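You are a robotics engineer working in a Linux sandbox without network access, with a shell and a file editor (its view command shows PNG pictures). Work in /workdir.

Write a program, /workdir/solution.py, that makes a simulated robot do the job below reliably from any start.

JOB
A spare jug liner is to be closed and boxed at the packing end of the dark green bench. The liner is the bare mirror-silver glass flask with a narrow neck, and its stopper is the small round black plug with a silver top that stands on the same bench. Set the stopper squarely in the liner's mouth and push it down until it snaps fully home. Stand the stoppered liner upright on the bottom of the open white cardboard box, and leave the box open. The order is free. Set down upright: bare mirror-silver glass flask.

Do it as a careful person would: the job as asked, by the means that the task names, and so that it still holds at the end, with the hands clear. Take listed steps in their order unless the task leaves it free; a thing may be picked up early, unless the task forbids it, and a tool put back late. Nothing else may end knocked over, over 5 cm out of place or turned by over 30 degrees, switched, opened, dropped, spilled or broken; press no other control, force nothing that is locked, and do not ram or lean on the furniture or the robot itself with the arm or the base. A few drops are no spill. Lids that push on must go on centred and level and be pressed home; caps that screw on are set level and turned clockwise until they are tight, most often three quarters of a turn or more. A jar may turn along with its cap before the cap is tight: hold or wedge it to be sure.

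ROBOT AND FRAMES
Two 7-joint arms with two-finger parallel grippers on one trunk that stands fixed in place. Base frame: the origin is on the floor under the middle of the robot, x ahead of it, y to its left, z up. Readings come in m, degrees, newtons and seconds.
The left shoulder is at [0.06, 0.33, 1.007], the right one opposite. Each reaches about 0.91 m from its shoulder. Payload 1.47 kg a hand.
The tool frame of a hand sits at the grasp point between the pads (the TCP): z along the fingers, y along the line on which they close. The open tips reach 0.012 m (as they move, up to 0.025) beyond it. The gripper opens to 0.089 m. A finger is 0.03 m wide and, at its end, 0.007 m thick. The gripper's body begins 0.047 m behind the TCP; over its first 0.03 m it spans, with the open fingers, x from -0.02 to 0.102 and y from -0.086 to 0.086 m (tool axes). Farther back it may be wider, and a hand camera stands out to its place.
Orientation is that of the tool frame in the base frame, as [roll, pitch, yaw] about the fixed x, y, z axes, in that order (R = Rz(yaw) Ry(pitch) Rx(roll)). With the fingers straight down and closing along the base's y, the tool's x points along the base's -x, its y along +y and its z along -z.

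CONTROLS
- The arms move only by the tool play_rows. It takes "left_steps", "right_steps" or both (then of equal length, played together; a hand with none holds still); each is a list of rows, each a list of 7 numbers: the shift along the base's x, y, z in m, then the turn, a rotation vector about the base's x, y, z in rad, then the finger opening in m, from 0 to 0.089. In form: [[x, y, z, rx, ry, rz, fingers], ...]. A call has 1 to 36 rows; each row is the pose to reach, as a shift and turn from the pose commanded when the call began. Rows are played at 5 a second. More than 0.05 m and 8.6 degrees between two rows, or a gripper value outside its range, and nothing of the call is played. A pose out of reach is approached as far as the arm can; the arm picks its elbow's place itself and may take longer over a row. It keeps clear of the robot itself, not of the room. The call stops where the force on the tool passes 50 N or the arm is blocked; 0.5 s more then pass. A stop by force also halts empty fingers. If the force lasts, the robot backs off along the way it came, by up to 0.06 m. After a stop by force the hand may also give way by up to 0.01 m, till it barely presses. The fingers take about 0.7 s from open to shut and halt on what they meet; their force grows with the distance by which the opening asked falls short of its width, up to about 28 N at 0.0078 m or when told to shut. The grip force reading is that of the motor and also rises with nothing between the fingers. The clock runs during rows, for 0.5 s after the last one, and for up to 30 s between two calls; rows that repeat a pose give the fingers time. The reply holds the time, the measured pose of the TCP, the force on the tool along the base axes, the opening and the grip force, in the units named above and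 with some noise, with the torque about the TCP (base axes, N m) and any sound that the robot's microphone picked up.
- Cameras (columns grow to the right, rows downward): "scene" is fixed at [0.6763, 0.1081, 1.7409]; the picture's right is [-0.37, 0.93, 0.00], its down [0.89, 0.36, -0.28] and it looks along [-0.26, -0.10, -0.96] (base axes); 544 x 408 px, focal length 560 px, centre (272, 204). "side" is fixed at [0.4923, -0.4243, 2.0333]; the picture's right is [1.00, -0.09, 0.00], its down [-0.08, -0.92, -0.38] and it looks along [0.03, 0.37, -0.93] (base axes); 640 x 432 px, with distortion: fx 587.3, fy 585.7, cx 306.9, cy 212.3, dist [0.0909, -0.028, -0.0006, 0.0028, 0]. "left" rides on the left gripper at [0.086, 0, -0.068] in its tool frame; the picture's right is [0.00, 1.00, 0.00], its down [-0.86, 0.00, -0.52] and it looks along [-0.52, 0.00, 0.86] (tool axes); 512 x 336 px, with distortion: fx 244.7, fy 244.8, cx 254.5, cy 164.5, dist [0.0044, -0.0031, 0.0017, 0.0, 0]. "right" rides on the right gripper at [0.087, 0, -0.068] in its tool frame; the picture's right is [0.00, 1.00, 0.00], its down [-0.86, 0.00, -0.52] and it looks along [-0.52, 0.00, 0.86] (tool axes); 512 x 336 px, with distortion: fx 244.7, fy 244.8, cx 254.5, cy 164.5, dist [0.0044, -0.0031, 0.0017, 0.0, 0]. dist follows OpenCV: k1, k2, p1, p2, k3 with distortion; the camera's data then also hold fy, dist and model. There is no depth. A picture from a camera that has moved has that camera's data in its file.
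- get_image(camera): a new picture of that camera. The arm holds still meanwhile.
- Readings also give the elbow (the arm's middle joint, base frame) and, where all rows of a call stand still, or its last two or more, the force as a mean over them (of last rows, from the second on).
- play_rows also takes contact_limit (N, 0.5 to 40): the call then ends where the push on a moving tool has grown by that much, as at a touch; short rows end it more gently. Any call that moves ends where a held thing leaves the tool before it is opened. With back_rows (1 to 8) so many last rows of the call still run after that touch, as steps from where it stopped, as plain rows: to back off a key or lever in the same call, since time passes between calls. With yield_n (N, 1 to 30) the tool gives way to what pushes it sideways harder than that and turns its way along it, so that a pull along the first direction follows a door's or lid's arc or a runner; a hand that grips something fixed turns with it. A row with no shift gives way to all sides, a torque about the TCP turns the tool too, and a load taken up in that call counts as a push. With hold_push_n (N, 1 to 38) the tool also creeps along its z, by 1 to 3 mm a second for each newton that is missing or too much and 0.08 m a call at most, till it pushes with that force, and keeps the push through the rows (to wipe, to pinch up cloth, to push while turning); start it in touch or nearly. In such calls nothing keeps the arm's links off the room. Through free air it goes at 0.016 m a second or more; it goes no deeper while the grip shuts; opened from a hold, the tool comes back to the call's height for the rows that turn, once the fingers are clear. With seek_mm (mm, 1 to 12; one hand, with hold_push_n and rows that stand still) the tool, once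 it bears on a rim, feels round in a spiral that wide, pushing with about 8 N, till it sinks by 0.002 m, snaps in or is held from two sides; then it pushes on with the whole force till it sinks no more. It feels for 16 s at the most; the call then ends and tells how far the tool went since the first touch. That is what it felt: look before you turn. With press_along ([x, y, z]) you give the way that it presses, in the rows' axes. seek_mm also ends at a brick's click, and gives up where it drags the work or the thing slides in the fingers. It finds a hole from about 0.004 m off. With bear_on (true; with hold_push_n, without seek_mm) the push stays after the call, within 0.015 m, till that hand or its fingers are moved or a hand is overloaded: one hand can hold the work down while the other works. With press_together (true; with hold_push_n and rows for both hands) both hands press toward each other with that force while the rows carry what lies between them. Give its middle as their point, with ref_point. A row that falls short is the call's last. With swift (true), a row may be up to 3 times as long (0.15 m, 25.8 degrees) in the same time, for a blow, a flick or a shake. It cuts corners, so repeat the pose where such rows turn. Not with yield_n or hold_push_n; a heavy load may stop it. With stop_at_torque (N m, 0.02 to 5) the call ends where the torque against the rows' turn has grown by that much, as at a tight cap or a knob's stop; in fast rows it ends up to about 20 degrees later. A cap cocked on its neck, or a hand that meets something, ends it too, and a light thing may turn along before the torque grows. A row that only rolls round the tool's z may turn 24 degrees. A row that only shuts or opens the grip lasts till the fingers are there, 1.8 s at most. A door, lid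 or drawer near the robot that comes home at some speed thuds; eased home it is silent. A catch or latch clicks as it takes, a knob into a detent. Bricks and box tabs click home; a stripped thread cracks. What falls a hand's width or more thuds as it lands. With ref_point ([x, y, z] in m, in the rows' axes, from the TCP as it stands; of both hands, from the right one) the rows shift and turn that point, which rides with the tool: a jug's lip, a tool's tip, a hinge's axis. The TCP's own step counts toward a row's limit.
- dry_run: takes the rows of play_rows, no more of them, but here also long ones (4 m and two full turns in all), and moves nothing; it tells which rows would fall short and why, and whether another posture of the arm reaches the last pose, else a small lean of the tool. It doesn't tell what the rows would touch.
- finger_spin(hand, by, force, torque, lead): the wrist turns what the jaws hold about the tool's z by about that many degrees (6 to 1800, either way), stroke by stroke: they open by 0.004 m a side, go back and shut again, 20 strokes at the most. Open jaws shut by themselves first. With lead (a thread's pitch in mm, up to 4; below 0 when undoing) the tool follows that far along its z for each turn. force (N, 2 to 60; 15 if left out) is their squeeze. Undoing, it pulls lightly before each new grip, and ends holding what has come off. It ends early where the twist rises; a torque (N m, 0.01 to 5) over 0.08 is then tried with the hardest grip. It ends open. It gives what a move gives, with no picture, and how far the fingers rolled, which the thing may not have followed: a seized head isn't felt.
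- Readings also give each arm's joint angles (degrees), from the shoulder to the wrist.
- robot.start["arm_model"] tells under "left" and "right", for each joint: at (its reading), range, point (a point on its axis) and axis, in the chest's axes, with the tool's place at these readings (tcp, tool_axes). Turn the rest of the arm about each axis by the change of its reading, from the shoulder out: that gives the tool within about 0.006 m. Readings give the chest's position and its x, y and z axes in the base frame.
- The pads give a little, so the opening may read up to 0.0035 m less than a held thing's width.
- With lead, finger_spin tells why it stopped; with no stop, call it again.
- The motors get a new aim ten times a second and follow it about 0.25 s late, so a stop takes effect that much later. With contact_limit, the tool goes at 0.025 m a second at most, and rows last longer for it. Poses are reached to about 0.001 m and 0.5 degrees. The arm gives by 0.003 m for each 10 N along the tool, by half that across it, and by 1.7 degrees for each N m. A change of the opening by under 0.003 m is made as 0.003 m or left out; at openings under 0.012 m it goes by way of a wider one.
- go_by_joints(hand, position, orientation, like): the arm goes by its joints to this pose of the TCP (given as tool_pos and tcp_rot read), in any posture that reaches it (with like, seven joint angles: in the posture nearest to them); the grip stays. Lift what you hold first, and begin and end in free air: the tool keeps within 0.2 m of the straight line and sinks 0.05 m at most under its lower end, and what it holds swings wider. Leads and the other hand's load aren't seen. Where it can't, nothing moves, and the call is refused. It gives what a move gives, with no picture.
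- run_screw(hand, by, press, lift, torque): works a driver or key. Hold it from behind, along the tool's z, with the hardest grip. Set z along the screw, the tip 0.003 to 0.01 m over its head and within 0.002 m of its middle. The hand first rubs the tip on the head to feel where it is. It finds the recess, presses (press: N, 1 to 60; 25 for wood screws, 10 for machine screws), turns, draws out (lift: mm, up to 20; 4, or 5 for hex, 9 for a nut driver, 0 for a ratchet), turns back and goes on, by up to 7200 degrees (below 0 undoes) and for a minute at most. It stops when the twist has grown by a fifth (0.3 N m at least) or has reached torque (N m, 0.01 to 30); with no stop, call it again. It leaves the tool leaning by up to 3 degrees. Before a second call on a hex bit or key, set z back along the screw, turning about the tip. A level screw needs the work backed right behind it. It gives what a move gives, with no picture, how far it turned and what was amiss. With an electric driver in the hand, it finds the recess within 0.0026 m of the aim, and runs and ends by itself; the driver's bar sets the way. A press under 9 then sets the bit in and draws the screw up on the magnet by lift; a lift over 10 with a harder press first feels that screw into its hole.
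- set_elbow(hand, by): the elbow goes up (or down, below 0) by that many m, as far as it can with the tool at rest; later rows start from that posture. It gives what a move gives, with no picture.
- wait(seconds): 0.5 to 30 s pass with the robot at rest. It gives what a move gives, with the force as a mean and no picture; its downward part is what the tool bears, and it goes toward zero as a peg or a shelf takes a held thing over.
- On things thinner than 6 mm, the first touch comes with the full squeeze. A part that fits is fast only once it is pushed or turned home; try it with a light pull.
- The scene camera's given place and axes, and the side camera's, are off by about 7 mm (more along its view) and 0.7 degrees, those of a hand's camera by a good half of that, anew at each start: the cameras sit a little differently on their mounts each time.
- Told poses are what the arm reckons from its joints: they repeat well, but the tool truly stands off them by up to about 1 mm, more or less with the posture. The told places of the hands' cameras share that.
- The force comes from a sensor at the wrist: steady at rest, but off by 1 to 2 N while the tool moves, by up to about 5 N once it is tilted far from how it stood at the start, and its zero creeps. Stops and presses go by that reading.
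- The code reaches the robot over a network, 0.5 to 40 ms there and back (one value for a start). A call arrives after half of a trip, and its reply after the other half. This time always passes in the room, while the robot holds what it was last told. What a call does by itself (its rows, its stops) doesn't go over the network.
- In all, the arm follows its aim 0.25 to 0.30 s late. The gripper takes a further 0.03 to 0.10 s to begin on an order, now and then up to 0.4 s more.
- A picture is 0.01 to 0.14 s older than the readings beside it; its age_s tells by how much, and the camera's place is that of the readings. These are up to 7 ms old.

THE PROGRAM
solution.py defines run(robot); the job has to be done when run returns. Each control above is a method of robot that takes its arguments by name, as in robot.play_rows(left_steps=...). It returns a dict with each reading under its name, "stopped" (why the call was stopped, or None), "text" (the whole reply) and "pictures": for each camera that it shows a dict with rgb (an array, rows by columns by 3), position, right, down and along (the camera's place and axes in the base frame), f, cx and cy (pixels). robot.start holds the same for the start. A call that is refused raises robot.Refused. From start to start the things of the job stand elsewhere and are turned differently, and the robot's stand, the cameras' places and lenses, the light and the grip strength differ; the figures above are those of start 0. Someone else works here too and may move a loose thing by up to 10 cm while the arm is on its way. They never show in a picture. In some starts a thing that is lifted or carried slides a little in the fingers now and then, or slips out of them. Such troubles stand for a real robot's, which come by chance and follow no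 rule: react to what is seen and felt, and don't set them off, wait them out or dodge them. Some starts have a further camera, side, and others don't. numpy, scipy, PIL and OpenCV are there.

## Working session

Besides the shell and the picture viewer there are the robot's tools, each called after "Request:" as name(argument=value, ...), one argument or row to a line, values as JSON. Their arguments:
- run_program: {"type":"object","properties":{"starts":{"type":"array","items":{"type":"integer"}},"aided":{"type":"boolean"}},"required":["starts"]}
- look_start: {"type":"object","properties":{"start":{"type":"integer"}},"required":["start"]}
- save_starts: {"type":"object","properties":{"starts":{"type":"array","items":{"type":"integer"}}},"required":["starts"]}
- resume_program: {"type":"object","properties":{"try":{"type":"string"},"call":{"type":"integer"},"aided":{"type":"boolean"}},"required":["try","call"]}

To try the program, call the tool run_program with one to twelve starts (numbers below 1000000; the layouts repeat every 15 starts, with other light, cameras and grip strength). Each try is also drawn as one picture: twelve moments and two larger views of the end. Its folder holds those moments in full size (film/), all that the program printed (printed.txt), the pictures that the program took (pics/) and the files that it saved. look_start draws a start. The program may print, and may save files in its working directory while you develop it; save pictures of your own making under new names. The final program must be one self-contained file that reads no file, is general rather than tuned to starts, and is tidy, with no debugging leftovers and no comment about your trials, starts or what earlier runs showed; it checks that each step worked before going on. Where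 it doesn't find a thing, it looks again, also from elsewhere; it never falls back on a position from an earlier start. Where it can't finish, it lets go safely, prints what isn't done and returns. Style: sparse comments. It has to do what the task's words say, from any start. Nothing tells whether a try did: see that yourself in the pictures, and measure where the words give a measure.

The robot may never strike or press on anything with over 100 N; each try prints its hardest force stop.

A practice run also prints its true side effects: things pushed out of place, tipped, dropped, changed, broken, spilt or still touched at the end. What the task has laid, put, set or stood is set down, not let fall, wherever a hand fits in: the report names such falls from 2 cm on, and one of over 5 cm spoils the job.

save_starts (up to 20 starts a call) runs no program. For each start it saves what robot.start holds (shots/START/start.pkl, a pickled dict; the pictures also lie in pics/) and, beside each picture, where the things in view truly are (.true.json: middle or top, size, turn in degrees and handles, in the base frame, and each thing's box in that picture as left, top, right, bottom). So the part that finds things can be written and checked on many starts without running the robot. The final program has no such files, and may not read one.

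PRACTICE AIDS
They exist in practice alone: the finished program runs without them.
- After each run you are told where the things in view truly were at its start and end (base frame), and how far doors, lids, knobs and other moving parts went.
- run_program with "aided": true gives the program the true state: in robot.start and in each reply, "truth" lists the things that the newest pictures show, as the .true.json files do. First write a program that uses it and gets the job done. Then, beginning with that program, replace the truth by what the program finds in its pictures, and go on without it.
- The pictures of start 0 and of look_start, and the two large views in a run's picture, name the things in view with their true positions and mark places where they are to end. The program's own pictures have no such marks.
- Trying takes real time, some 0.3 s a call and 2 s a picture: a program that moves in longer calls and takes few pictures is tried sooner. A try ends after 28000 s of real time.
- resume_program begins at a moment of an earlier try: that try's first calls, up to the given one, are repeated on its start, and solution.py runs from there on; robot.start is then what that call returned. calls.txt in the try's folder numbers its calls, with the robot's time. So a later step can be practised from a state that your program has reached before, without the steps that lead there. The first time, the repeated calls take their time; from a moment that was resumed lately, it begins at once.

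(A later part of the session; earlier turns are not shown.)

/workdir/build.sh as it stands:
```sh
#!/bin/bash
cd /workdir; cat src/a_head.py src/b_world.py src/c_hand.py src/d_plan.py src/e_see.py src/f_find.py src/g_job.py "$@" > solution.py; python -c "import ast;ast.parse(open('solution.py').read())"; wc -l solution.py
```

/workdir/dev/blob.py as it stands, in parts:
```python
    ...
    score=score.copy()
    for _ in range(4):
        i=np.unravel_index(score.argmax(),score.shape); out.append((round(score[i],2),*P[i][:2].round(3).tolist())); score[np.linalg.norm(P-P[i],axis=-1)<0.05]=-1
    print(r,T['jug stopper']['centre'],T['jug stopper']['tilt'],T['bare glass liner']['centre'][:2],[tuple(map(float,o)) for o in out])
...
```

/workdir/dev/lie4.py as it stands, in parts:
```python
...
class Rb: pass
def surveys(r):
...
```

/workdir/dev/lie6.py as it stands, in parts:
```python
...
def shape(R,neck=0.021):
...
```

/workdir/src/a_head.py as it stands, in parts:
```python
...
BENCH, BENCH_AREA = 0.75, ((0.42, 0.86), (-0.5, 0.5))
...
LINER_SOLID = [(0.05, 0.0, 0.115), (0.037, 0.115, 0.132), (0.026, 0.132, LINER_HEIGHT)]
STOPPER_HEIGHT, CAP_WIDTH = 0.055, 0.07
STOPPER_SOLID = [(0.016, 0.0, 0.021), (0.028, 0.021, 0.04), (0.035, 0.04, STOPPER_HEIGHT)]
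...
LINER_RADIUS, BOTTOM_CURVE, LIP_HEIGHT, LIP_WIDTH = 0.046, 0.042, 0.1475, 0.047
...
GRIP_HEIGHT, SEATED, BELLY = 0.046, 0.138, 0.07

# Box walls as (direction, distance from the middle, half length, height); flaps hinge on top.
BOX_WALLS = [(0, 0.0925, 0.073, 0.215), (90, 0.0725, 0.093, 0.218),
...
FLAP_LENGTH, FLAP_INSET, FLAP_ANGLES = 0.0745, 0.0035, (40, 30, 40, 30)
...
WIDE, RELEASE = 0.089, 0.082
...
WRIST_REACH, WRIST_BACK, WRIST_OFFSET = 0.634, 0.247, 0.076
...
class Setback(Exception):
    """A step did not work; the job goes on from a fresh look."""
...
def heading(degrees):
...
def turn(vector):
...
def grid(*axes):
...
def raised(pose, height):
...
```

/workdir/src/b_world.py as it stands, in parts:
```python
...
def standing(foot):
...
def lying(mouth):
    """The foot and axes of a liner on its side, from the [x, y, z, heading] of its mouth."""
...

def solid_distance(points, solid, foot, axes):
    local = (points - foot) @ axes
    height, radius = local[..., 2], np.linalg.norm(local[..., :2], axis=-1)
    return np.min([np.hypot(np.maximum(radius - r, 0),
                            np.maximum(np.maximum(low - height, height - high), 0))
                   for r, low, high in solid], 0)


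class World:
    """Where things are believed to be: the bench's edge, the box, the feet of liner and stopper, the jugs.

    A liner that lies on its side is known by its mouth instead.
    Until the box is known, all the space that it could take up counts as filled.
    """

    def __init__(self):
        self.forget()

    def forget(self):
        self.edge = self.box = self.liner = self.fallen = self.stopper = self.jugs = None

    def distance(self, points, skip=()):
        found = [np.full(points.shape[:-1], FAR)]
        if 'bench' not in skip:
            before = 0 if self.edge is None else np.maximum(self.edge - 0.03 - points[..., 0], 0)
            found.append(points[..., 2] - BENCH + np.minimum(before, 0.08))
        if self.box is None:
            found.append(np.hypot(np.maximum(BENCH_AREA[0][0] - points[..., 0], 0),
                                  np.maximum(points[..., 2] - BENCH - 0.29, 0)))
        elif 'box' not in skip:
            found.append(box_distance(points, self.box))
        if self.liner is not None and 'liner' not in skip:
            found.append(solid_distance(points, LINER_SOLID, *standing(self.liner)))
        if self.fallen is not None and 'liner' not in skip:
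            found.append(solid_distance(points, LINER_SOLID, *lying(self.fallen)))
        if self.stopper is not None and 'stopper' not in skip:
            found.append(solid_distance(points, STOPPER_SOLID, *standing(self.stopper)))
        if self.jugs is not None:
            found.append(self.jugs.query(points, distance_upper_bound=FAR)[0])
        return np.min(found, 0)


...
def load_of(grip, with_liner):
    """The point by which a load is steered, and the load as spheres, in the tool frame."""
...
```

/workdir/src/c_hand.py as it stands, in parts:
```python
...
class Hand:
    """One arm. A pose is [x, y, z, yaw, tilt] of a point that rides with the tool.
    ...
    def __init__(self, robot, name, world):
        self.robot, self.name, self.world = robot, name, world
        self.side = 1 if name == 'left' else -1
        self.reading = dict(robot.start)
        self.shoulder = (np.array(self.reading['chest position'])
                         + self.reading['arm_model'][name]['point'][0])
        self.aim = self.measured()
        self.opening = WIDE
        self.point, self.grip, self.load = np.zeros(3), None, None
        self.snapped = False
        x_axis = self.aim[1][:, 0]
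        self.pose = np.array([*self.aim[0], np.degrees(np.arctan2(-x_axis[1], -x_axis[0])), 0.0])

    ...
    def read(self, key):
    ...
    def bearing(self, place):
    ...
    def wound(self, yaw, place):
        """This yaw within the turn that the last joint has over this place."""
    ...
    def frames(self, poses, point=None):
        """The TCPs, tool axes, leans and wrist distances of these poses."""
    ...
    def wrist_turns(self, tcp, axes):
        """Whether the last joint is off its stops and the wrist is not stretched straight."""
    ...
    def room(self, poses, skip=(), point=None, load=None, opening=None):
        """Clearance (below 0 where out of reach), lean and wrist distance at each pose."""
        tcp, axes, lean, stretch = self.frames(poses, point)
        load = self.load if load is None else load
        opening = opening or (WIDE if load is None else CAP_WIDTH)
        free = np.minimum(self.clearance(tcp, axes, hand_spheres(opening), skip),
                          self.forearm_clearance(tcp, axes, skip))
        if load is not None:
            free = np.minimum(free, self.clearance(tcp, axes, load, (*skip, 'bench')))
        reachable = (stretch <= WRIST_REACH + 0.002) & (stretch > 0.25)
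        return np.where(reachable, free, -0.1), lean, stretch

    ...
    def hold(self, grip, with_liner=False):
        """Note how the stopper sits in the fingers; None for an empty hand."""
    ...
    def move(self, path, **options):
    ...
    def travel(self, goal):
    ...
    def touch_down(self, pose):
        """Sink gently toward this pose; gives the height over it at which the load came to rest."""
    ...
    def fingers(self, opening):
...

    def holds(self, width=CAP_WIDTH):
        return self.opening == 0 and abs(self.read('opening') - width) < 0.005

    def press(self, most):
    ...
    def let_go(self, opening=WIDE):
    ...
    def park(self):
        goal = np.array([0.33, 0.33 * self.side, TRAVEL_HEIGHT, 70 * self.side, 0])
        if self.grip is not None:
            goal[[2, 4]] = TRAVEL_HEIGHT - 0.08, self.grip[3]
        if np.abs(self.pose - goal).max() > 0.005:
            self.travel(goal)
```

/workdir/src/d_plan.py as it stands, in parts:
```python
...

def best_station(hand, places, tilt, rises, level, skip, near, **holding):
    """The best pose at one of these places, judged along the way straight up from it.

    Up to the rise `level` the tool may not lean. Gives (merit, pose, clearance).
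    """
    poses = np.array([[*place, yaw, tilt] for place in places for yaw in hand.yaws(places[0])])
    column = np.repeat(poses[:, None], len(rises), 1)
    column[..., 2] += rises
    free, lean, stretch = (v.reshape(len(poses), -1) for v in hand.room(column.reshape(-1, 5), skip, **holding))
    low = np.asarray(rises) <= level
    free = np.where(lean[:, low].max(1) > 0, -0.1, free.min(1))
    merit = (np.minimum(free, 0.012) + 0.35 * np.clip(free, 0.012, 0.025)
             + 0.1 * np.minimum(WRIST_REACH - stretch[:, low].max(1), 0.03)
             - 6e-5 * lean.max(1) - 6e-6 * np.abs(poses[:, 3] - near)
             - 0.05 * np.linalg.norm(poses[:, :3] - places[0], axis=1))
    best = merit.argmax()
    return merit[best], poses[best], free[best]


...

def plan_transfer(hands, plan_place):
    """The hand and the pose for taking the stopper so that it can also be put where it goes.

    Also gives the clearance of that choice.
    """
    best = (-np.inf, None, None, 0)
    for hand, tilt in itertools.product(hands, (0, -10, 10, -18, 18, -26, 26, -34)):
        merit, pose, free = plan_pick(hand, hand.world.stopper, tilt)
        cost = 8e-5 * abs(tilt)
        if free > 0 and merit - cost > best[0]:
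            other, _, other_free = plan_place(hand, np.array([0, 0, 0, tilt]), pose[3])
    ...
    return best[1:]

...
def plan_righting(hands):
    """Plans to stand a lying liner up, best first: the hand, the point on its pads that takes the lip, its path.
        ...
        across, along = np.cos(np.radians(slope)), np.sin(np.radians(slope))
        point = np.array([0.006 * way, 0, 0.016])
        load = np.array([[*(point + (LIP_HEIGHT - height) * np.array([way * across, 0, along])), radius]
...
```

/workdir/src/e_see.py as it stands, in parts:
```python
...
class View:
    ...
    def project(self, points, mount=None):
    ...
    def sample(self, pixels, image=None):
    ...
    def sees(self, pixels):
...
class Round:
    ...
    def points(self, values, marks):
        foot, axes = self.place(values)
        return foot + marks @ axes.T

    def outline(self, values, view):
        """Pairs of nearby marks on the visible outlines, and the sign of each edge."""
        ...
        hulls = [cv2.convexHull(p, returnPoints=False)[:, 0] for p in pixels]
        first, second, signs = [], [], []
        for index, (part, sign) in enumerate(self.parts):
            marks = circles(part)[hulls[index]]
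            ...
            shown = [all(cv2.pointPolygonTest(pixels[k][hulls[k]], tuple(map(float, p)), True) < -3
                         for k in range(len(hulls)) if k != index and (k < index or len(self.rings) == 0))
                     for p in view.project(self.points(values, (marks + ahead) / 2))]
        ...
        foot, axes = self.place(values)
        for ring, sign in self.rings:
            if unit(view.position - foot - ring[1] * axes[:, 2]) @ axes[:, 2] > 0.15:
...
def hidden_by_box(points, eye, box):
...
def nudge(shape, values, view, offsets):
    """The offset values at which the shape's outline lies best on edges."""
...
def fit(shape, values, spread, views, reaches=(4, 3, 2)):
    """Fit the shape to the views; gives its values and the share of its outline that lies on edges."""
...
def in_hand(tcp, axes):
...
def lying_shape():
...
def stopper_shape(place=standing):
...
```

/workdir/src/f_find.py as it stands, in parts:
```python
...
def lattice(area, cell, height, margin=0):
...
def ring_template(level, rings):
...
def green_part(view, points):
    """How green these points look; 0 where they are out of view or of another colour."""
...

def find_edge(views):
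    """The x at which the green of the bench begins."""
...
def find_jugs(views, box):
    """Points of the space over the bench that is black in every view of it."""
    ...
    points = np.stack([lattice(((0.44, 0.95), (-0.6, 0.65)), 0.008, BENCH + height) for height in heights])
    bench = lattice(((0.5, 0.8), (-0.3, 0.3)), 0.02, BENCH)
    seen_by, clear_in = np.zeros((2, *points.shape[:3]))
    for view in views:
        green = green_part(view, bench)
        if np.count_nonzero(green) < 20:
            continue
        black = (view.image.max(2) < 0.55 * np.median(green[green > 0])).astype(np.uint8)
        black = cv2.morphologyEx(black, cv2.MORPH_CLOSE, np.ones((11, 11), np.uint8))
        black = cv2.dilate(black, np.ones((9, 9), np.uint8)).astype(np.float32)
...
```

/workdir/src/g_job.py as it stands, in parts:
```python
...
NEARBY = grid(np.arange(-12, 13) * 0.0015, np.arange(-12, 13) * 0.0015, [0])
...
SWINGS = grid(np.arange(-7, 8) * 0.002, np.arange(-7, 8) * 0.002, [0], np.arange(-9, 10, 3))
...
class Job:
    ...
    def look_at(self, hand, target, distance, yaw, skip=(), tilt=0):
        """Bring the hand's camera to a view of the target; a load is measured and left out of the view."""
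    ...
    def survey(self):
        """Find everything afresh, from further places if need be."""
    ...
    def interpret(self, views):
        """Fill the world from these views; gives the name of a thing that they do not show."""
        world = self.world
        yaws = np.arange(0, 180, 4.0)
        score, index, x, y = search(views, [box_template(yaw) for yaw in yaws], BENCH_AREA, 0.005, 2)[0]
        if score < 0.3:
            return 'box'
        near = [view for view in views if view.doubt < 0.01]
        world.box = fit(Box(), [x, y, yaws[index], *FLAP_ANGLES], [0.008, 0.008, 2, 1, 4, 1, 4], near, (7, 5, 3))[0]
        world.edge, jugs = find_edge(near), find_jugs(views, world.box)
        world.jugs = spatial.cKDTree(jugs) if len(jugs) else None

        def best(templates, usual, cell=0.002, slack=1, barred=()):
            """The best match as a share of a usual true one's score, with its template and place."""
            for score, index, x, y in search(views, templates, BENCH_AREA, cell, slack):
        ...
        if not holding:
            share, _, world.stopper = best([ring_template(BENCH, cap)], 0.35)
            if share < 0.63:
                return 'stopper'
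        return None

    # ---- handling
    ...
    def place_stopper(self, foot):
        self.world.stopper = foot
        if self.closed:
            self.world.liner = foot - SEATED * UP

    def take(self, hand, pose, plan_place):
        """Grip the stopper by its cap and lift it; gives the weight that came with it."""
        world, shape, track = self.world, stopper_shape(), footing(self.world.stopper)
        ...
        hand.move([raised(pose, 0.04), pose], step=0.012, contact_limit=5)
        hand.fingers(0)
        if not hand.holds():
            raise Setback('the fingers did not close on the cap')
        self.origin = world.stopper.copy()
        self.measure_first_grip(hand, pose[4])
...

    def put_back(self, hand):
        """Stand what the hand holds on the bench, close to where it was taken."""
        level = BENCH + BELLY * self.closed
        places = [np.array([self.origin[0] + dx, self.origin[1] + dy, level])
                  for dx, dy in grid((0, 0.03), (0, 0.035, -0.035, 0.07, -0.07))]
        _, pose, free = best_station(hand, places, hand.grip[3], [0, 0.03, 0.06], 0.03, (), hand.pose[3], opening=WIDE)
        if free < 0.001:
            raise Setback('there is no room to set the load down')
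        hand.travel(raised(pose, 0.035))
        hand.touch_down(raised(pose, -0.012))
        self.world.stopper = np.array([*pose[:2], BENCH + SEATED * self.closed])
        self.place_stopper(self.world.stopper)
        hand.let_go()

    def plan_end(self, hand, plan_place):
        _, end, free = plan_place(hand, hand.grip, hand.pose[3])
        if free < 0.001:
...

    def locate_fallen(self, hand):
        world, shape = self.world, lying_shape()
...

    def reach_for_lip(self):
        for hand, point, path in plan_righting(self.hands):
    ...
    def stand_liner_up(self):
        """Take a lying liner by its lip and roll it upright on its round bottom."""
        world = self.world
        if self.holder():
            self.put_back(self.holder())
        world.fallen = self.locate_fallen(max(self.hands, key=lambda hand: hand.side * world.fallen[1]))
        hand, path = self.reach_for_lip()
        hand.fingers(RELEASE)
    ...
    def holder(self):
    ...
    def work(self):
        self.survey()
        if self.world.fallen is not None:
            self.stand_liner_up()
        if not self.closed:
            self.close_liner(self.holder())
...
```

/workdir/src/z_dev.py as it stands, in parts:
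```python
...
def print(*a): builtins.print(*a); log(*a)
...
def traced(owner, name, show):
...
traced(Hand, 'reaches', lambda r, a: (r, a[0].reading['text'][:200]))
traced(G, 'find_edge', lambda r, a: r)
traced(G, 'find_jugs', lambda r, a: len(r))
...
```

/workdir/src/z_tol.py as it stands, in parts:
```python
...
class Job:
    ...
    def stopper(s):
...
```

View /workdir/dev/m1.png

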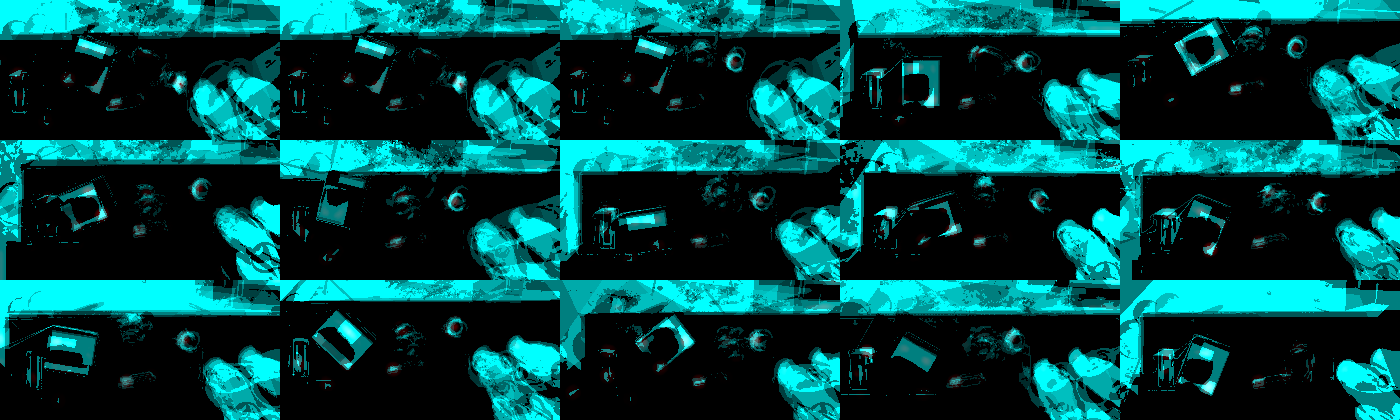

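```bash
cd /workdir; cp -r src old/src_ctx5a; python - <<'E'
import re
def sub(f,a,b,n=1):
    s=open('src/'+f).read(); assert s.count(a)>=1,(f,a); assert n==0 or s.count(a)==n,(f,a,s.count(a)); open('src/'+f,'w').write(s.replace(a,b))
sub('a_head.py','''# Box walls as''','''# How the stopper can rest, as (height of its cap's middle, rise of its axis in degrees).
UPRIGHT, ON_SIDE, ON_HEAD = (GRIP_HEIGHT, 90), (0.035, 19), (0.009, -90)

# Box walls as''')
sub('b_world.py','''def solid_distance(''','''def tipped(cap):
    """The foot and axes of a stopper, from the [x, y, z, heading, rise] of its cap."""
    axes = Rotation.from_euler('yz', [90 - cap[4], cap[3]], degrees=True).as_matrix()
    return cap[:3] - GRIP_HEIGHT * axes[:, 2], axes


def solid_distance(''')
sub('b_world.py','''    A liner that lies on its side is known by its mouth instead.
''','''    A fallen liner is known by its mouth instead, a tipped stopper by its cap.
''')
sub('b_world.py','''        self.forget()

    def forget(self):
        self.edge = self.box = self.liner = self.fallen = self.stopper = self.jugs = None
''','''        self.edge = None
        self.forget()

    def forget(self):
        self.box = self.liner = self.fallen = self.stopper = self.tipped = self.jugs = None
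''')
sub('b_world.py','''        if self.liner is not None and 'liner' not in skip:
            found.append(solid_distance(points, LINER_SOLID, *standing(self.liner)))
        if self.fallen is not None and 'liner' not in skip:
            found.append(solid_distance(points, LINER_SOLID, *lying(self.fallen)))
        if self.stopper is not None and 'stopper' not in skip:
            found.append(solid_distance(points, STOPPER_SOLID, *standing(self.stopper)))
''','''        for name, solid, place, values in (('liner', LINER_SOLID, standing, self.liner),
                                           ('liner', LINER_SOLID, lying, self.fallen),
                                           ('stopper', STOPPER_SOLID, standing, self.stopper),
                                           ('stopper', STOPPER_SOLID, tipped, self.tipped)):
            if values is not None and name not in skip:
                found.append(solid_distance(points, solid, *place(values)))
''')
sub('c_hand.py',"        self.opening = WIDE\n        self.point,","        self.opening, self.width = WIDE, CAP_WIDTH\n        self.point,")
sub('c_hand.py','''        reachable = (stretch <= WRIST_REACH + 0.002) & (stretch > 0.25)
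''','''        steep = np.abs(np.atleast_2d(poses)[:, 4]) < 46
        reachable = (stretch <= WRIST_REACH + 0.002) & (stretch > 0.25) & (steep | self.wrist_turns(tcp, axes))
''')
sub('c_hand.py','''    def holds(self, width=CAP_WIDTH):
        return self.opening == 0 and abs(self.read('opening') - width) < 0.005
''','''    def grasp(self, part, narrowest, widest):
        self.fingers(0)
        self.width = self.read('opening')
        if not narrowest < self.width < widest:
            raise Setback(f'the fingers did not close on the {part}')

    def holds(self):
        return self.opening == 0 and abs(self.read('opening') - self.width) < 0.005
''')
sub('c_hand.py',"TRAVEL_HEIGHT - 0.08, self.grip[3]","TRAVEL_HEIGHT - 0.08, np.clip(self.grip[3], -40, 40)")
sub('d_plan.py','''def best_station(hand, places, tilt, rises, level, skip, near, **holding):''','''def best_station(hand, places, tilt, rises, level, skip, near, yaws=(), **holding):''')
sub('d_plan.py','''for yaw in hand.yaws(places[0])])''','''for yaw in yaws or hand.yaws(place)])''')
sub('d_plan.py','''def plan_transfer(''','''def plan_set_down(hand, grip, origin, with_liner=False):
    """Where a load goes on the front of the bench: near its origin, but away from a fallen liner's lip.

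    A stopper that is held upside down is laid on its side.
    """
    world, laid = hand.world, abs(grip[3]) > 120
    level = BENCH + BELLY * with_liner + ON_SIDE[0] * laid
    places = grid(world.edge + np.array([0.05, 0.09]), np.arange(-10, 12) * 0.035, [level])
    shunned = [place for place in (world.box, world.fallen) if place is not None]
    places = [place for place in places if all(np.hypot(*(place[:2] - other[:2])) > 0.17 for other in shunned)]
    places.sort(key=lambda place: np.linalg.norm(place[:2] - origin[:2]))
    point, load = load_of(grip, with_liner)
    return best_station(hand, places[:16], grip[3] - 90 * np.sign(grip[3]) * laid, [0, 0.035, 0.06], 0.035,
                        ('stopper',), hand.pose[3], point=point, load=load, opening=WIDE)


def plan_upturn(hands):
    """The hand, pose and grip for taking the stopper as it rests so that it can be set down more upright."""
    cap, best = hands[0].world.tipped, (-np.inf, None, None, None)
    place = np.append(cap[:2], BENCH + 0.044)
    for hand, way, tilt in itertools.product(hands, (1, -1), sorted(range(-60, 41, 10), key=abs)):
        yaws = [hand.wound(cap[3] + 90 - 90 * way, cap)] if abs(cap[4]) < 60 else ()
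        merit, pose, free = best_station(hand, [place], tilt, [0, 0.03, 0.06], 0.03, ('stopper',), hand.pose[3], yaws)
        if free > 0.001 and merit - 4e-5 * abs(tilt) > best[0] and hand.wrist_turns(*hand.frames(pose)[:2])[0]:
            swing = way * (90 - cap[4])
            grip = np.append(turn([0, -np.radians(swing), 0]) @ (cap[:3] - place), tilt + swing)
            other, end, free = plan_set_down(hand, grip, cap)
            merit = min(merit, other) - 4e-5 * max(abs(tilt), abs(end[4]))
            if free > 0.001 and merit > best[0]:
                best = (merit, hand, pose, grip)
    if best[1] is None:
        raise Setback('no hand has room to take the stopper as it lies')
    return best[1:]


def plan_transfer(''')
sub('d_plan.py',"point = np.array([0.006 * way, 0, 0.016])","point = np.array([way * np.interp(slope, [-26, 0], [0.01, 0.006]), 0, 0.016])")
sub('e_see.py','''        first, second, signs = [], [], []
        for index, (part, sign) in enumerate(self.parts):''','''        foot, axes = self.place(values)
        from_top = (view.position - foot) @ axes[:, 2] > 0
        first, second, signs = [], [], []
        for index, (part, sign) in enumerate(self.parts):''')
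sub('e_see.py',"if k != index and (k < index or len(self.rings) == 0))","if k != index and ((k < index) == from_top or not self.rings))")
sub('e_see.py','''        foot, axes = self.place(values)
        for ring, sign''','''        for ring, sign''')
sub('f_find.py','''def find_edge(''','''def bench_tone(view):
    """How bright the bench looks; 0 if the view shows too little of it."""
    green = green_part(view, lattice(((0.5, 0.8), (-0.3, 0.3)), 0.02, BENCH))
    return np.median(green[green > 0]) if np.count_nonzero(green) >= 20 else 0


def find_edge(''')
sub('f_find.py','''    bench = lattice(((0.5, 0.8), (-0.3, 0.3)), 0.02, BENCH)
    seen_by, clear_in = np.zeros((2, *points.shape[:3]))
    for view in views:
        green = green_part(view, bench)
        if np.count_nonzero(green) < 20:
            continue
        black = (view.image.max(2) < 0.55 * np.median(green[green > 0])).astype(np.uint8)
''','''    seen_by, clear_in = np.zeros((2, *points.shape[:3]))
    for view in filter(bench_tone, views):
        black = (view.image.max(2) < 0.55 * bench_tone(view)).astype(np.uint8)
''')
s=open('src/f_find.py').read().rstrip('\n')+'''


def find_dark_spot(views, world, barred):
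    """The likeliest place of a stopper in any posture: dark in every view, with nothing dark round it."""
    cell = 0.004
    points = lattice(BENCH_AREA, cell, BENCH + 0.03)
    seen_by, dark_in = np.zeros((2, *points.shape[:2]))
    for view in filter(bench_tone, views):
        pixels = view.project(points)
        seen = view.sees(pixels) & ~hidden_by_box(points, view.position, world.box)
        seen_by += seen
        dark_in += seen & (view.sample(pixels).max(-1) < 0.9 * bench_tone(view)) & (green_part(view, points) == 0)
    radius = cell * np.hypot(*np.ogrid[-14:15, -14:15])
    core, rim = radius < 0.029, np.abs(radius - 0.05) < 0.007
    score = cv2.filter2D((dark_in / np.maximum(seen_by, 2)) ** 2, -1, core / core.sum() - 1.5 * rim / rim.sum())

    def away(place):
        return np.linalg.norm(points[..., :2] - place[:2], axis=-1)

    possible = ((score > 0.12) & (points[..., 0] > world.edge) & (away(world.box) > 0.1)
                & (world.distance(points, ('bench',)) > 0.015) & np.all([away(place) > 0.04 for place in barred], 0))
    merit = score - 0.5 * away(world.liner if world.fallen is None else world.fallen)
    return points[possible][merit[possible].argmax()] if possible.any() else None

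'''
open('src/f_find.py','w').write(s)
g='g_job.py'
sub(g,'''            share, _, world.stopper = best([ring_template(BENCH, cap)], 0.35)
            if share < 0.63:
                return 'stopper'
        return None
''','''            share, _, place = best([ring_template(BENCH, cap)], 0.35)
            if share > 0.63:
                world.stopper = place
                return None
            place = find_dark_spot(views, world, self.mirages)
            if place is None:
                return 'stopper'
            world.tipped = np.array([*place[:2], BENCH + UPRIGHT[0], 0, UPRIGHT[1]])
        return None
''')
sub(g,'''        hand.fingers(0)
        if not hand.holds():
            raise Setback('the fingers did not close on the cap')
''','''        hand.grasp('cap', CAP_WIDTH - 0.005, CAP_WIDTH + 0.005)
''')
s=open('src/'+g).read(); a=s.index('    def put_back('); b=s.index('    def plan_end(')
s=s[:a]+'''    def put_back(self, hand):
        """Set what the hand holds down on the bench."""
        world = self.world
        _, pose, free = plan_set_down(hand, hand.grip, self.origin, self.closed)
        if free < 0.001:
            raise Setback('there is no room to set the load down')
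        hand.travel(raised(pose, 0.035))
        hand.touch_down(raised(pose, -0.012))
        foot, axes = in_hand(*hand.aim)(hand.grip)
        if axes[2, 2] > 0.9:
            self.place_stopper(np.append(foot[:2], BENCH + SEATED * self.closed))
        else:
            world.tipped = np.array([*(foot + GRIP_HEIGHT * axes[:, 2]), 0, UPRIGHT[1]])
        hand.let_go()

'''+s[b:]
a=s.index('    def locate_fallen('); b=s.index('    def reach_for_lip(')
s=s[:a]+'''    def identify(self, shape, guesses, offsets, spread, target, distance, enough):
        """The best fit among these guesses in a close view of something that has been knocked over."""
        hand = max(self.hands, key=lambda hand: hand.side * target[1])
        self.other(hand).park()
        for yaw in hand.yaws(target)[[2, 8, 14]]:
            view = self.look_at(hand, target, distance, yaw)
            values, support = max((fit(shape, nudge(shape, guess, view, offsets), spread, [view], (6, 4, 3, 2))
                                   for guess in np.array(guesses)), key=lambda found: found[1])
            if support > enough:
                return values
        self.mirages.append(guesses[0][:2])
        raise Setback('a thing does not lie where it seemed to')

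    def locate_fallen(self):
        mouth = self.world.fallen
        self.world.fallen = self.identify(lying_shape(), [mouth], SWINGS, [0.01, 0.01, 0.001, 6],
                                          mouth[:3] - 0.04 * heading(mouth[3]), 0.24, 0.38)

    def locate_tipped(self):
        """Find out how the stopper rests."""
        world, place = self.world, self.world.tipped[:2]
        rests = [(UPRIGHT, 0), (ON_HEAD, 0), *((ON_SIDE, yaw) for yaw in range(0, 360, 15))]
        world.tipped = self.identify(stopper_shape(tipped),
                                     [[*place, BENCH + height, yaw, rise] for (height, rise), yaw in rests],
                                     1.5 * NEARBY, [0.01, 0.01, 0.001, 8, 1], np.append(place, BENCH + 0.03), 0.18, 0.45)
        if world.tipped[4] > 60:
            world.stopper, world.tipped = np.append(world.tipped[:2], BENCH), None

    def move_stopper(self):
        """Take the stopper as it rests and set it down in a free place, upright or else on its side."""
        world = self.world
        if world.tipped is None:
            world.stopper, world.tipped = None, np.array([*world.stopper[:2], BENCH + UPRIGHT[0], 0, UPRIGHT[1]])
        hand, pose, grip = plan_upturn(self.hands)
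        self.other(hand).park()
        hand.travel(raised(pose, 0.06))
        hand.move(pose, step=0.01, contact_limit=4)
        hand.grasp('stopper', 0.05, CAP_WIDTH + 0.005)
        self.origin, world.tipped = world.tipped, None
        hand.hold(grip)
        hand.move(raised(hand.pose, 0.04), step=0.01)
        self.put_back(hand)
        if world.tipped is not None:
            self.locate_tipped()

'''+s[b:]
open('src/'+g,'w').write(s)
sub(g,'''        if self.holder():
            self.put_back(self.holder())
        world.fallen = self.locate_fallen(max(self.hands, key=lambda hand: hand.side * world.fallen[1]))
        hand, path''','''        self.locate_fallen()
        if self.holder():
            self.put_back(self.holder())
        elif not plan_righting(self.hands):
            self.move_stopper()
        hand, path''')
sub(g,'''        hand.fingers(0)
        if not hand.holds(LIP_WIDTH):
            raise Setback("the fingers did not close on the liner's lip")
''','''        hand.grasp("liner's lip", LIP_WIDTH - 0.005, LIP_WIDTH + 0.008)
''')
sub(g,'''        self.survey()
        if self.world.fallen is not None:
            self.stand_liner_up()
''','''        world = self.world
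        self.survey()
        if world.tipped is not None:
            self.locate_tipped()
        if world.fallen is not None:
            self.stand_liner_up()
        for _ in range(3):
            if world.tipped is not None:
                self.move_stopper()
        if world.tipped is not None:
            raise Setback('the stopper does not stay upright')
''')
sub('z_dev.py',"traced(G, 'find_edge'","traced(G, 'plan_upturn', lambda r, a: (r[0].name, r[1], r[2]))\ntraced(G, 'find_dark_spot', lambda r, a: r)\ntraced(Job, 'identify', lambda r, a: r)\ntraced(Hand, 'grasp', lambda r, a: a[0].width)\ntraced(G, 'find_edge'")
E
./build.sh src/z_dev.py; grep -n "def choose_hand" -A3 src/g_job.py | head -5
```

```text
1632 solution.py
165:    def choose_hand(self, plan_place, prepare):
166-        """The hand for the next carry, once its own camera has seen what matters."""
167-        prepared = []
168-        while True:
```

```bash
cd /workdir; cat > dev/sub.py <<'E'
def sub(f,a,b,n=1):
    s=open('/workdir/src/'+f).read(); assert s.count(a)>=1,(f,a); assert n==0 or s.count(a)==n,(f,a,s.count(a)); open('/workdir/src/'+f,'w').write(s.replace(a,b))
E
python - <<'E'
import sys; sys.path.insert(0,'dev')
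from sub import sub
sub('g_job.py','''        self.locate_fallen()
        if self.holder():
            self.put_back(self.holder())
        elif not plan_righting(self.hands):
''','''        if self.holder():
            self.put_back(self.holder())
        self.locate_fallen()
        if world.distance(world.fallen[:3], ('bench', 'box', 'liner')) < 0.13 and not plan_righting(self.hands):
''')
E
./build.sh src/z_dev.py; sed -n 22,30p runs/031_start57/calls.txt
```

```text
1632 solution.py
22 40.9 s play_rows
23 40.9 s get_image
24 42.0 s wait
25 45.0 s play_rows
26 46.1 s wait
27 49.7 s play_rows
28 52.8 s play_rows
29 52.8 s get_image
30 52.9 s get_image
```

Request:
resume_program(
  try="031_start57",
  call=28,
  aided=true,
)

```text
start 57: the program ran to its end; ended at 208 s after 78 calls; force stops 0; side effects: stopper tipped; picture: runs/033_start57/film.png
truly, at the start (base frame, m): bare glass liner middle [0.564, 0.005, 0.825], turned 118.0 degrees; gift box top [0.617, -0.202, 0.753], turned 161.0 degrees; jug box right flap middle [0.507, -0.165, 0.993], turned to 40.0 degrees (shut -90.0, open 40.0); jug box back flap middle [0.588, -0.286, 1.002], turned to 25.0 degrees (shut -90.0, open 35.0); jug box front flap middle [0.647, -0.113, 0.998], turned to 35.0 degrees (shut -90.0, open 35.0); jug box middle [0.617, -0.202, 0.859], turned 161.0 degrees; jug box left flap middle [0.727, -0.24, 0.993], turned to 40.0 degrees (shut -90.0, open 40.0); jug stopper middle [0.6, 0.14, 0.777], turned -90.0 degrees
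truly, at the end (base frame, m): bare glass liner middle [0.595, 0.024, 0.825], turned 151.0 degrees; gift box top [0.617, -0.202, 0.753], turned 161.0 degrees; jug box right flap middle [0.507, -0.165, 0.993], turned to 40.0 degrees (shut -90.0, open 40.0); jug box back flap middle [0.588, -0.286, 1.002], turned to 25.0 degrees (shut -90.0, open 35.0); jug box front flap middle [0.647, -0.113, 0.998], turned to 35.0 degrees (shut -90.0, open 35.0); jug box left flap middle [0.727, -0.24, 0.993], turned to 40.0 degrees (shut -90.0, open 40.0); jug box middle [0.617, -0.202, 0.859], turned 161.0 degrees; silicone seal ring middle [0.698, 0.428, 0.922], turned 50.0 degrees
truly, parts that move: jug box right flap turns from -90 (shut) to 40 (open) degrees: 40 at the start, 40 to 40 on the way, 40 at the end; jug box back flap turns from -90 (shut) to 35 (open) degrees: 25 at the start, 25 to 25 on the way, 25 at the end; jug box front flap turns from -90 (shut) to 35 (open) degrees: 35 at the start, 35 to 35 on the way, 35 at the end; jug box left flap turns from -90 (shut) to 40 (open) degrees: 40 at the start, 40 to 40 on the way, 40 at the end
Setback: no hand has room to take the stopper as it lies.
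Setback: no hand has room to take the stopper as it lies.
Setback: no hand has room to take the stopper as it lies.
Setback: dev limit.
Setback: dev limit.
Setback: dev limit.
Setback: dev limit.
Not done: the liner is not stoppered and not standing in the box (dev limit).
```

```bash
cd /workdir; grep -v "plan_view\|search\|fit (" runs/033_start57/log.txt | cut -c1-200 | head -24; grep "fit ('Round" runs/033_start57/log.txt | head -27 | cut -c1-100 | sed 's/.*array//' | awk 'NR<=2 || NR%2==0' | paste - - 
```

```text
[14] find_edge 0.508
[14] find_jugs 7322
[14] find_dark_spot [0.692 0.156 0.78 ]
[16] identify [ 0.6902  0.1614  0.785  59.0727 18.7507]
[18] identify [  0.557   -0.018    0.7959 228.2278]
[18] plan_righting [('left', array([  0.5593,  -0.0154,   0.796 , 228.2278,  13.    ]), array([  0.5946,   0.0233,   0.9005, 263.2278, 103.    ])), ('left', array([  0.5593,  -0.0154,   0.796 ,  48.22
[21] reaches (True, 'every row is in reach')
[24] grasp 0.0461
   call 26 107.9 play_rows None stopped in row 5 (left hand): the force on the tool changed by as much as was asked; the commanded pose now li
Setback: no hand has room to take the stopper as it lies.
[47] find_edge 0.508
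[47] find_jugs 7283
[47] find_dark_spot [0.692 0.156 0.78 ]
[49] identify [ 0.6907  0.1616  0.7851 59.0279 18.6306]
Setback: no hand has room to take the stopper as it lies.
[64] find_edge 0.508
[64] find_jugs 7404
[64] find_dark_spot [0.692 0.156 0.78 ]
[66] identify [ 0.6903  0.1616  0.7851 59.2548 18.6269]
Setback: no hand has room to take the stopper as it lies.
Setback: dev limit.
Setback: dev limit.
Setback: dev limit.
Setback: dev limit.
([ 0.69  ,  0.1646,  0.796 ,  0.0912, 90.0023]), 0.25)	([  0.6976,   0.1679,   0.759 ,   0.0139, -90.0655]), 0.31)
([ 0.708 ,  0.1715,  0.7848, 11.4923, 19.1607]), 0.36)	([ 0.6952,  0.1589,  0.7847, 51.4633, 19.2716]), 0.4)
([ 0.6727,  0.1672,  0.7849, 74.9969, 19.2223]), 0.32)	([  0.6941,   0.1815,   0.7849, 103.7885,  19.2574]), 0.39)
([  0.6864,   0.1765,   0.785 , 134.8078,  18.9677]), 0.25)	([  0.6753,   0.1557,   0.785 , 168.5423,  18.9002]), 0.24)
([  0.6766,   0.1373,   0.785 , 194.5804,  18.9378]), 0.31)	([  0.6787,   0.1335,   0.785 , 227.9219,  18.957 ]), 0.29)
([  0.6739,   0.1376,   0.785 , 258.7118,  18.9453]), 0.37)	([  0.6866,   0.1374,   0.7849, 287.3343,  18.8664]), 0.35)
([  0.7059,   0.1477,   0.7849, 316.5305,  18.6348]), 0.26)	([  0.706 ,   0.1662,   0.7851, 347.494 ,  19.0013]), 0.24)
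```

```bash
cd /workdir; python - <<'E'
import sys; sys.path.insert(0,'dev')
from sub import sub
s=open('src/d_plan.py').read(); a=s.index('def plan_set_down'); b=s.index('def plan_upturn')
s=s[:a]+'''def plan_set_down(hand, grip, origin, with_liner=False):
    """Where a load goes on the front of the bench: near its origin, but away from a fallen liner's lip.

    Where the grip does not allow upright, the stopper is laid on its side, if possible with its cap toward the arm.
    """
    world, (point, load) = hand.world, load_of(grip, with_liner)
    shunned = [place[:2] for place in (world.box, world.fallen) if place is not None]
    spots = [spot for spot in grid(world.edge + np.array([0.05, 0.09]), np.arange(-10, 12) * 0.035)
             if all(np.linalg.norm(spot - place) > 0.17 for place in shunned)]
    spots = sorted(spots, key=lambda spot: np.linalg.norm(spot - origin[:2]))[:16]

    def station(height, tilt, near):
        return best_station(hand, [np.append(spot, BENCH + height) for spot in spots], tilt, [0, 0.035, 0.06], 0.035,
                            ('stopper',), near, point=point, load=load, opening=WIDE)

    upright = station(BELLY * with_liner, grip[3], hand.pose[3]) if abs(grip[3]) < 80 else (-1, None, -1)
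    if upright[2] > 0.003 or abs(grip[3]) < 45:
        return upright
    merit, pose, free = station(0.031, grip[3] - 85 * np.sign(grip[3]),
                                hand.wound(hand.bearing(spots[0]) + 180 * (grip[3] > 0), spots[0]))
    return merit - 0.015, pose, free


'''+s[b:]
s=s.replace('''            merit = min(merit, other) - 4e-5 * max(abs(tilt), abs(end[4]))
''','''            merit = min(merit, other) - 4e-5 * max(abs(tilt), abs(end[4]))
''')
open('src/d_plan.py','w').write(s)
sub('g_job.py','for _ in range(3):\n            if world.tipped','for _ in range(4):\n            if world.tipped')
E
cd dev; cat > upt.py <<'E'
from lie4 import *
rng=np.random.default_rng(int(sys.argv[1])); ok=0;N=int(sys.argv[2]); cache={}
for n in range(N):
    r=['031_start57','031_start50','031_start52','031_start60','031_start54'][n%5]
    if r not in cache:
        S=surveys(r)[0][:6]; T=S[-1].e['truth']; box=np.array([*T['gift box']['top'][:2],T['gift box']['yaw'],*FLAP_ANGLES])
        cache[r]=(T,box,spatial.cKDTree(find_jugs(S,box)),find_edge(S[2:]))
    T,box,jugs,edge=cache[r]
    rb=Rb(); rb.start=pickle.load(open(f'/workdir/shots/{int(r.split("start")[-1])%15}/start.pkl','rb')); W=World(); H=[Hand(rb,h,W) for h in('left','right')]
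    W.box,W.jugs,W.edge=box,jugs,edge; W.liner=np.array([*T['bare glass liner']['centre'][:2],BENCH])
    while True:
        p=np.array(T['jug stopper']['centre'][:2])+rng.uniform(-.11,.11,2)
        if p[0]>edge+0.03 and W.distance(np.array([[*p,BENCH+0.035]]),('bench',))[0]>0.04: break
    gap=W.distance(np.array([[*p,BENCH+0.035]]),('bench',))[0]
    rest=ON_HEAD if rng.random()<0.3 else ON_SIDE
    W.tipped=np.array([*p,BENCH+rest[0],rng.uniform(0,360),rest[1]]); txt=f'{r[-2:]} {p.round(2)} gap {gap:.3f} h{W.tipped[3]:.0f} r{rest[1]}'; t=time.time()
    try:
        for k in range(4):
            h,pose,grip=plan_upturn(H); cap=W.tipped; W.tipped=None
            _,end,free=plan_set_down(h,grip,cap); tcp,ax=h.frames(end,load_of(grip,False)[0])[:2]; foot,axes=in_hand(tcp[0],ax[0])(grip)
            txt+=f' | {h.name[0]} {pose[3]:.0f}/{pose[4]:.0f} -> {end[0]:.2f},{end[1]:.2f} {end[3]:.0f}/{end[4]:.0f} f{free*1000:.0f}'
            if axes[2,2]>0.9: ok+=1; break
            W.tipped=np.array([*(foot+GRIP_HEIGHT*axes[:,2])[:2],BENCH+0.035,np.degrees(np.arctan2(axes[1,2],axes[0,2])),19])
    except Setback as e: txt+=' FAIL'
    print(txt,f'{time.time()-t:.1f}s')
print(ok,N)
E
python upt.py 1 30
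```

```text
57 [0.6  0.24] gap 0.103 h342 r-90 | l 205/-60 -> 0.60,0.25 86/35 f12 | l 86/20 -> 0.60,0.28 240/6 f27 | l 60/30 -> 0.56,0.25 115/-41 f29 7.7s
50 [0.51 0.12] gap 0.096 h147 r19 | r -33/30 -> 0.51,0.14 -169/-41 f26 1.5s
52 [0.61 0.04] gap 0.046 h194 r19 FAIL 0.1s
60 [0.56 0.3 ] gap 0.141 h163 r19 | l 163/-20 -> 0.56,0.32 33/51 f29 0.6s
54 [0.53 0.19] gap 0.120 h101 r19 | l 101/-40 -> 0.55,0.18 183/31 f29 1.1s
57 [0.6  0.25] gap 0.108 h261 r19 | l 81/40 -> 0.60,0.25 131/-31 f29 1.3s
50 [0.56 0.09] gap 0.074 h349 r-90 | l 99/-60 -> 0.55,0.11 175/35 f12 | r -5/40 -> 0.51,0.11 -216/-31 f29 5.9s
52 [0.6  0.06] gap 0.066 h280 r19 | l 280/10 -> 0.59,0.07 159/-4 f27 | l -21/40 -> 0.55,0.07 37/-31 f29 2.9s
60 [0.62 0.33] gap 0.081 h190 r-90 | l 35/40 -> 0.60,0.32 108/-55 f12 | l 288/10 -> 0.60,0.28 180/-4 f27 | l -0/40 -> 0.56,0.28 74/-31 f29 5.2s
54 [0.59 0.14] gap 0.080 h307 r19 | l 127/0 -> 0.59,0.14 105/-71 f20 0.6s
57 [0.62 0.09] gap 0.050 h183 r19 FAIL 0.1s
50 [0.55 0.2 ] gap 0.102 h295 r-90 | l 215/-60 -> 0.55,0.21 81/35 f12 | l 81/30 -> 0.55,0.25 130/16 f25 | l 130/-30 -> 0.51,0.28 29/41 f29 7.3s
52 [0.64 0.2 ] gap 0.075 h289 r-90 | l 188/-60 -> 0.59,0.21 82/35 f12 | l 82/-30 -> 0.59,0.25 26/41 f26 4.8s
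60 [0.68 0.23] gap 0.076 h3 r-90 | l 101/30 -> 0.60,0.25 101/-65 f12 | l 281/10 -> 0.60,0.25 161/-4 f27 | l 161/-20 -> 0.56,0.28 29/51 f29 2.9s
54 [0.63 0.29] gap 0.073 h101 r19 FAIL 0.1s
57 [0.69 0.12] gap 0.092 h9 r19 | l 189/0 -> 0.60,0.14 106/-71 f20 1.4s
50 [0.59 0.23] gap 0.062 h319 r19 FAIL 0.1s
52 [0.64 0.08] gap 0.097 h76 r19 | l 76/-20 -> 0.55,0.07 7/51 f29 0.5s
60 [0.55 0.22] gap 0.071 h228 r-90 | l 83/-60 -> 0.56,0.25 235/35 f12 | l 235/20 -> 0.56,0.21 186/6 f25 | r -174/-30 -> 0.56,0.25 -1/41 f29 7.0s
54 [0.57 0.29] gap 0.127 h155 r19 | l 155/-20 -> 0.55,0.28 29/51 f29 0.7s
57 [0.68 0.17] gap 0.057 h123 r19 FAIL 0.1s
50 [0.56 0.07] gap 0.058 h88 r19 | l 268/40 -> 0.55,0.11 10/-31 f25 0.8s
52 [0.55 0.05] gap 0.073 h275 r-90 | l 80/-60 -> 0.55,0.07 217/35 f12 | l 217/-50 -> 0.55,0.07 7/21 f29 3.3s
60 [0.57 0.22] gap 0.060 h164 r19 | l 164/-10 -> 0.56,0.25 25/61 f15 0.5s
54 [0.62 0.31] gap 0.079 h131 r19 FAIL 0.1s
57 [0.59 0.11] gap 0.059 h73 r-90 | l 102/-60 -> 0.60,0.14 256/35 f12 | l 256/10 -> 0.60,0.11 132/-4 f24 | l 132/-20 -> 0.56,0.18 18/51 f27 6.4s
50 [0.5 0.1] gap 0.072 h208 r19 | l 208/10 -> 0.51,0.11 158/-4 f27 | l -22/20 -> 0.51,0.11 83/-51 f29 2.5s
52 [0.66 0.2 ] gap 0.061 h330 r19 FAIL 0.2s
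60 [0.64 0.24] gap 0.075 h176 r-90 | l 131/-60 -> 0.60,0.25 266/35 f12 | l 266/10 -> 0.60,0.25 161/-4 f27 | l 161/-20 -> 0.56,0.28 29/51 f29 2.8s
54 [0.54 0.16] gap 0.091 h283 r19 | r -77/-10 -> 0.55,0.18 -4/61 f26 1.1s
23 30
```

```bash
cd /workdir; python - <<'E'
import sys; sys.path.insert(0,'dev')
from sub import sub
s=open('src/d_plan.py').read(); a=s.index('def plan_upturn'); b=s.index('def plan_transfer')
s=s[:a]+'''def plan_upturn(hands, cap):
    """The hand, pose and grip for taking the stopper as it rests so that it can be set down more upright."""
    place, best = np.append(cap[:2], BENCH + 0.044), (-np.inf, None)
    for hand, way, tilt in itertools.product(hands, (1, -1), sorted(range(-60, 41, 10), key=abs)):
        yaws = [hand.wound(cap[3] + 90 - 90 * way, cap)] if abs(cap[4]) < 60 else ()
        merit, pose, free = best_station(hand, [place], tilt, [0, 0.03, 0.06], 0.03, ('stopper',), hand.pose[3], yaws)
        if free > 0.001 and merit - 4e-5 * abs(tilt) > best[0] and hand.wrist_turns(*hand.frames(pose)[:2])[0]:
            swing = way * (90 - cap[4])
            grip = np.append(turn([0, -np.radians(swing), 0]) @ (cap[:3] - place), tilt + swing)
            other, end, free = plan_set_down(hand, grip, cap)
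            if free > 0.001:
                merit = min(merit, other) - 4e-5 * max(abs(tilt), abs(end[4]))
                best = max(best, (merit, (hand, pose, grip)), key=lambda plan: plan[0])
    return best[1]


'''+s[b:]
open('src/d_plan.py','w').write(s)
sub('b_world.py','''def solid_distance(''','''def resting(place, rest=UPRIGHT, yaw=0):
    """The cap of a stopper that rests like this on the bench."""
    return np.array([*place[:2], BENCH + rest[0], yaw, rest[1]])


def solid_distance(''')
g='g_job.py'
sub(g,"world.tipped = np.array([*place[:2], BENCH + UPRIGHT[0], 0, UPRIGHT[1]])","world.tipped = resting(place)")
s=open('src/'+g).read(); a=s.index('    def locate_tipped('); b=s.index('    def reach_for_lip(')
s=s[:a]+'''    def locate_tipped(self):
        """Find out how the stopper rests."""
        world, place = self.world, self.world.tipped[:2]
        guesses = [resting(place), resting(place, ON_HEAD), *(resting(place, ON_SIDE, yaw) for yaw in range(0, 360, 15))]
        world.tipped = self.identify(stopper_shape(tipped), guesses, 1.5 * NEARBY, [0.01, 0.01, 0.001, 8, 1],
                                     np.append(place, BENCH + 0.03), 0.18, 0.45)
        if world.tipped[4] > 60:
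            world.stopper, world.tipped = np.append(world.tipped[:2], BENCH), None

    def move_stopper(self):
        """Set the stopper down in a free place: more upright if a grip allows that, else just as it rests."""
        world = self.world
        cap = resting(world.stopper) if world.tipped is None else world.tipped
        middle = cap[:3] - 0.012 * tipped(cap)[1][:, 2]
        plan = plan_upturn(self.hands, cap) or plan_upturn(self.hands, resting(middle))
        if plan is None:
            raise Setback('no hand has room to take the stopper')
        hand, pose, grip = plan
        self.other(hand).park()
        hand.travel(raised(pose, 0.06))
        hand.move(pose, step=0.01, contact_limit=4)
        hand.grasp('stopper', 0.045, 0.08)
        self.origin, world.stopper, world.tipped = cap, None, None
        hand.hold(grip)
        hand.move(raised(hand.pose, 0.03), step=0.01)
        self.put_back(hand)
        self.locate_tipped()

'''+s[b:]
open('src/'+g,'w').write(s)
sub(g,'''        if axes[2, 2] > 0.9:
            self.place_stopper(np.append(foot[:2], BENCH + SEATED * self.closed))
        else:
            world.tipped = np.array([*(foot + GRIP_HEIGHT * axes[:, 2]), 0, UPRIGHT[1]])
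''','''        if self.closed:
            self.place_stopper(np.append(foot[:2], BENCH + SEATED))
        else:
            world.tipped = resting(foot + GRIP_HEIGHT * axes[:, 2])
''')
sub(g,'''        if self.holder():
            self.put_back(self.holder())
        self.locate_fallen()
''','''        self.locate_fallen()
''')
sub(g,'''        self.survey()
        if world.tipped is not None:
''','''        self.survey()
        if world.fallen is not None and self.holder():
            self.put_back(self.holder())
        if world.tipped is not None:
''')
sub('z_dev.py',"lambda r, a: (r[0].name, r[1], r[2]))\ntraced(G, 'find_dark","lambda r, a: r and (r[0].name, r[1], r[2]))\ntraced(G, 'plan_set_down', lambda r, a: r) if 0 else 0\ntraced(Job, 'put_back', lambda r, a: a[1].pose)\ntraced(G, 'find_dark")
s=open('dev/upt.py').read()
s=s.replace("h,pose,grip=plan_upturn(H); cap=W.tipped; W.tipped=None","cap=W.tipped; plan=plan_upturn(H,cap); asif=plan is None; plan=plan or plan_upturn(H,resting(cap[:3]-0.012*tipped(cap)[1][:,2]))\n            if plan is None: raise Setback\n            h,pose,grip=plan; W.tipped=None")
s=s.replace("            if axes[2,2]>0.9","            if asif: txt+=' ASIF'; W.tipped=np.array([*foot[:2],cap[2],cap[3]+end[3]-pose[3],cap[4]]); continue\n            if axes[2,2]>0.9")
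open('dev/upt.py','w').write(s)
E
cd dev; python upt.py 1 30 | grep "ASIF\|FAIL\|^[0-9]* 30$"; cd ..; ./build.sh src/z_dev.py
```

```text
52 [0.61 0.04] gap 0.046 h194 r19 | l 248/20 -> 0.59,0.07 219/20 f25 ASIF | l -15/40 -> 0.59,0.07 69/-31 f29 2.1s
57 [0.62 0.09] gap 0.050 h183 r19 | l 207/10 -> 0.60,0.14 31/10 f27 ASIF | l 7/-10 -> 0.56,0.18 18/61 f21 1.6s
54 [0.63 0.29] gap 0.073 h101 r19 | l 30/30 -> 0.59,0.28 30/30 f25 ASIF | l 101/-20 -> 0.55,0.28 29/51 f29 1.4s
50 [0.59 0.23] gap 0.062 h319 r19 | r 13/30 -> 0.55,0.25 15/30 f25 ASIF | l 141/0 -> 0.51,0.25 99/-71 f20 2.0s
57 [0.68 0.17] gap 0.057 h123 r19 | l 80/30 -> 0.60,0.18 19/30 f25 ASIF | l 62/-20 -> 0.56,0.18 18/51 f27 2.5s
54 [0.62 0.31] gap 0.079 h131 r19 | l 33/30 -> 0.59,0.32 33/30 f25 ASIF | l 312/0 -> 0.59,0.35 247/-71 f20 1.9s
52 [0.66 0.2 ] gap 0.061 h330 r19 | l 23/30 -> 0.59,0.21 22/30 f25 ASIF | l 150/0 -> 0.59,0.21 97/-71 f20 1.7s
30 30
1644 solution.py
```

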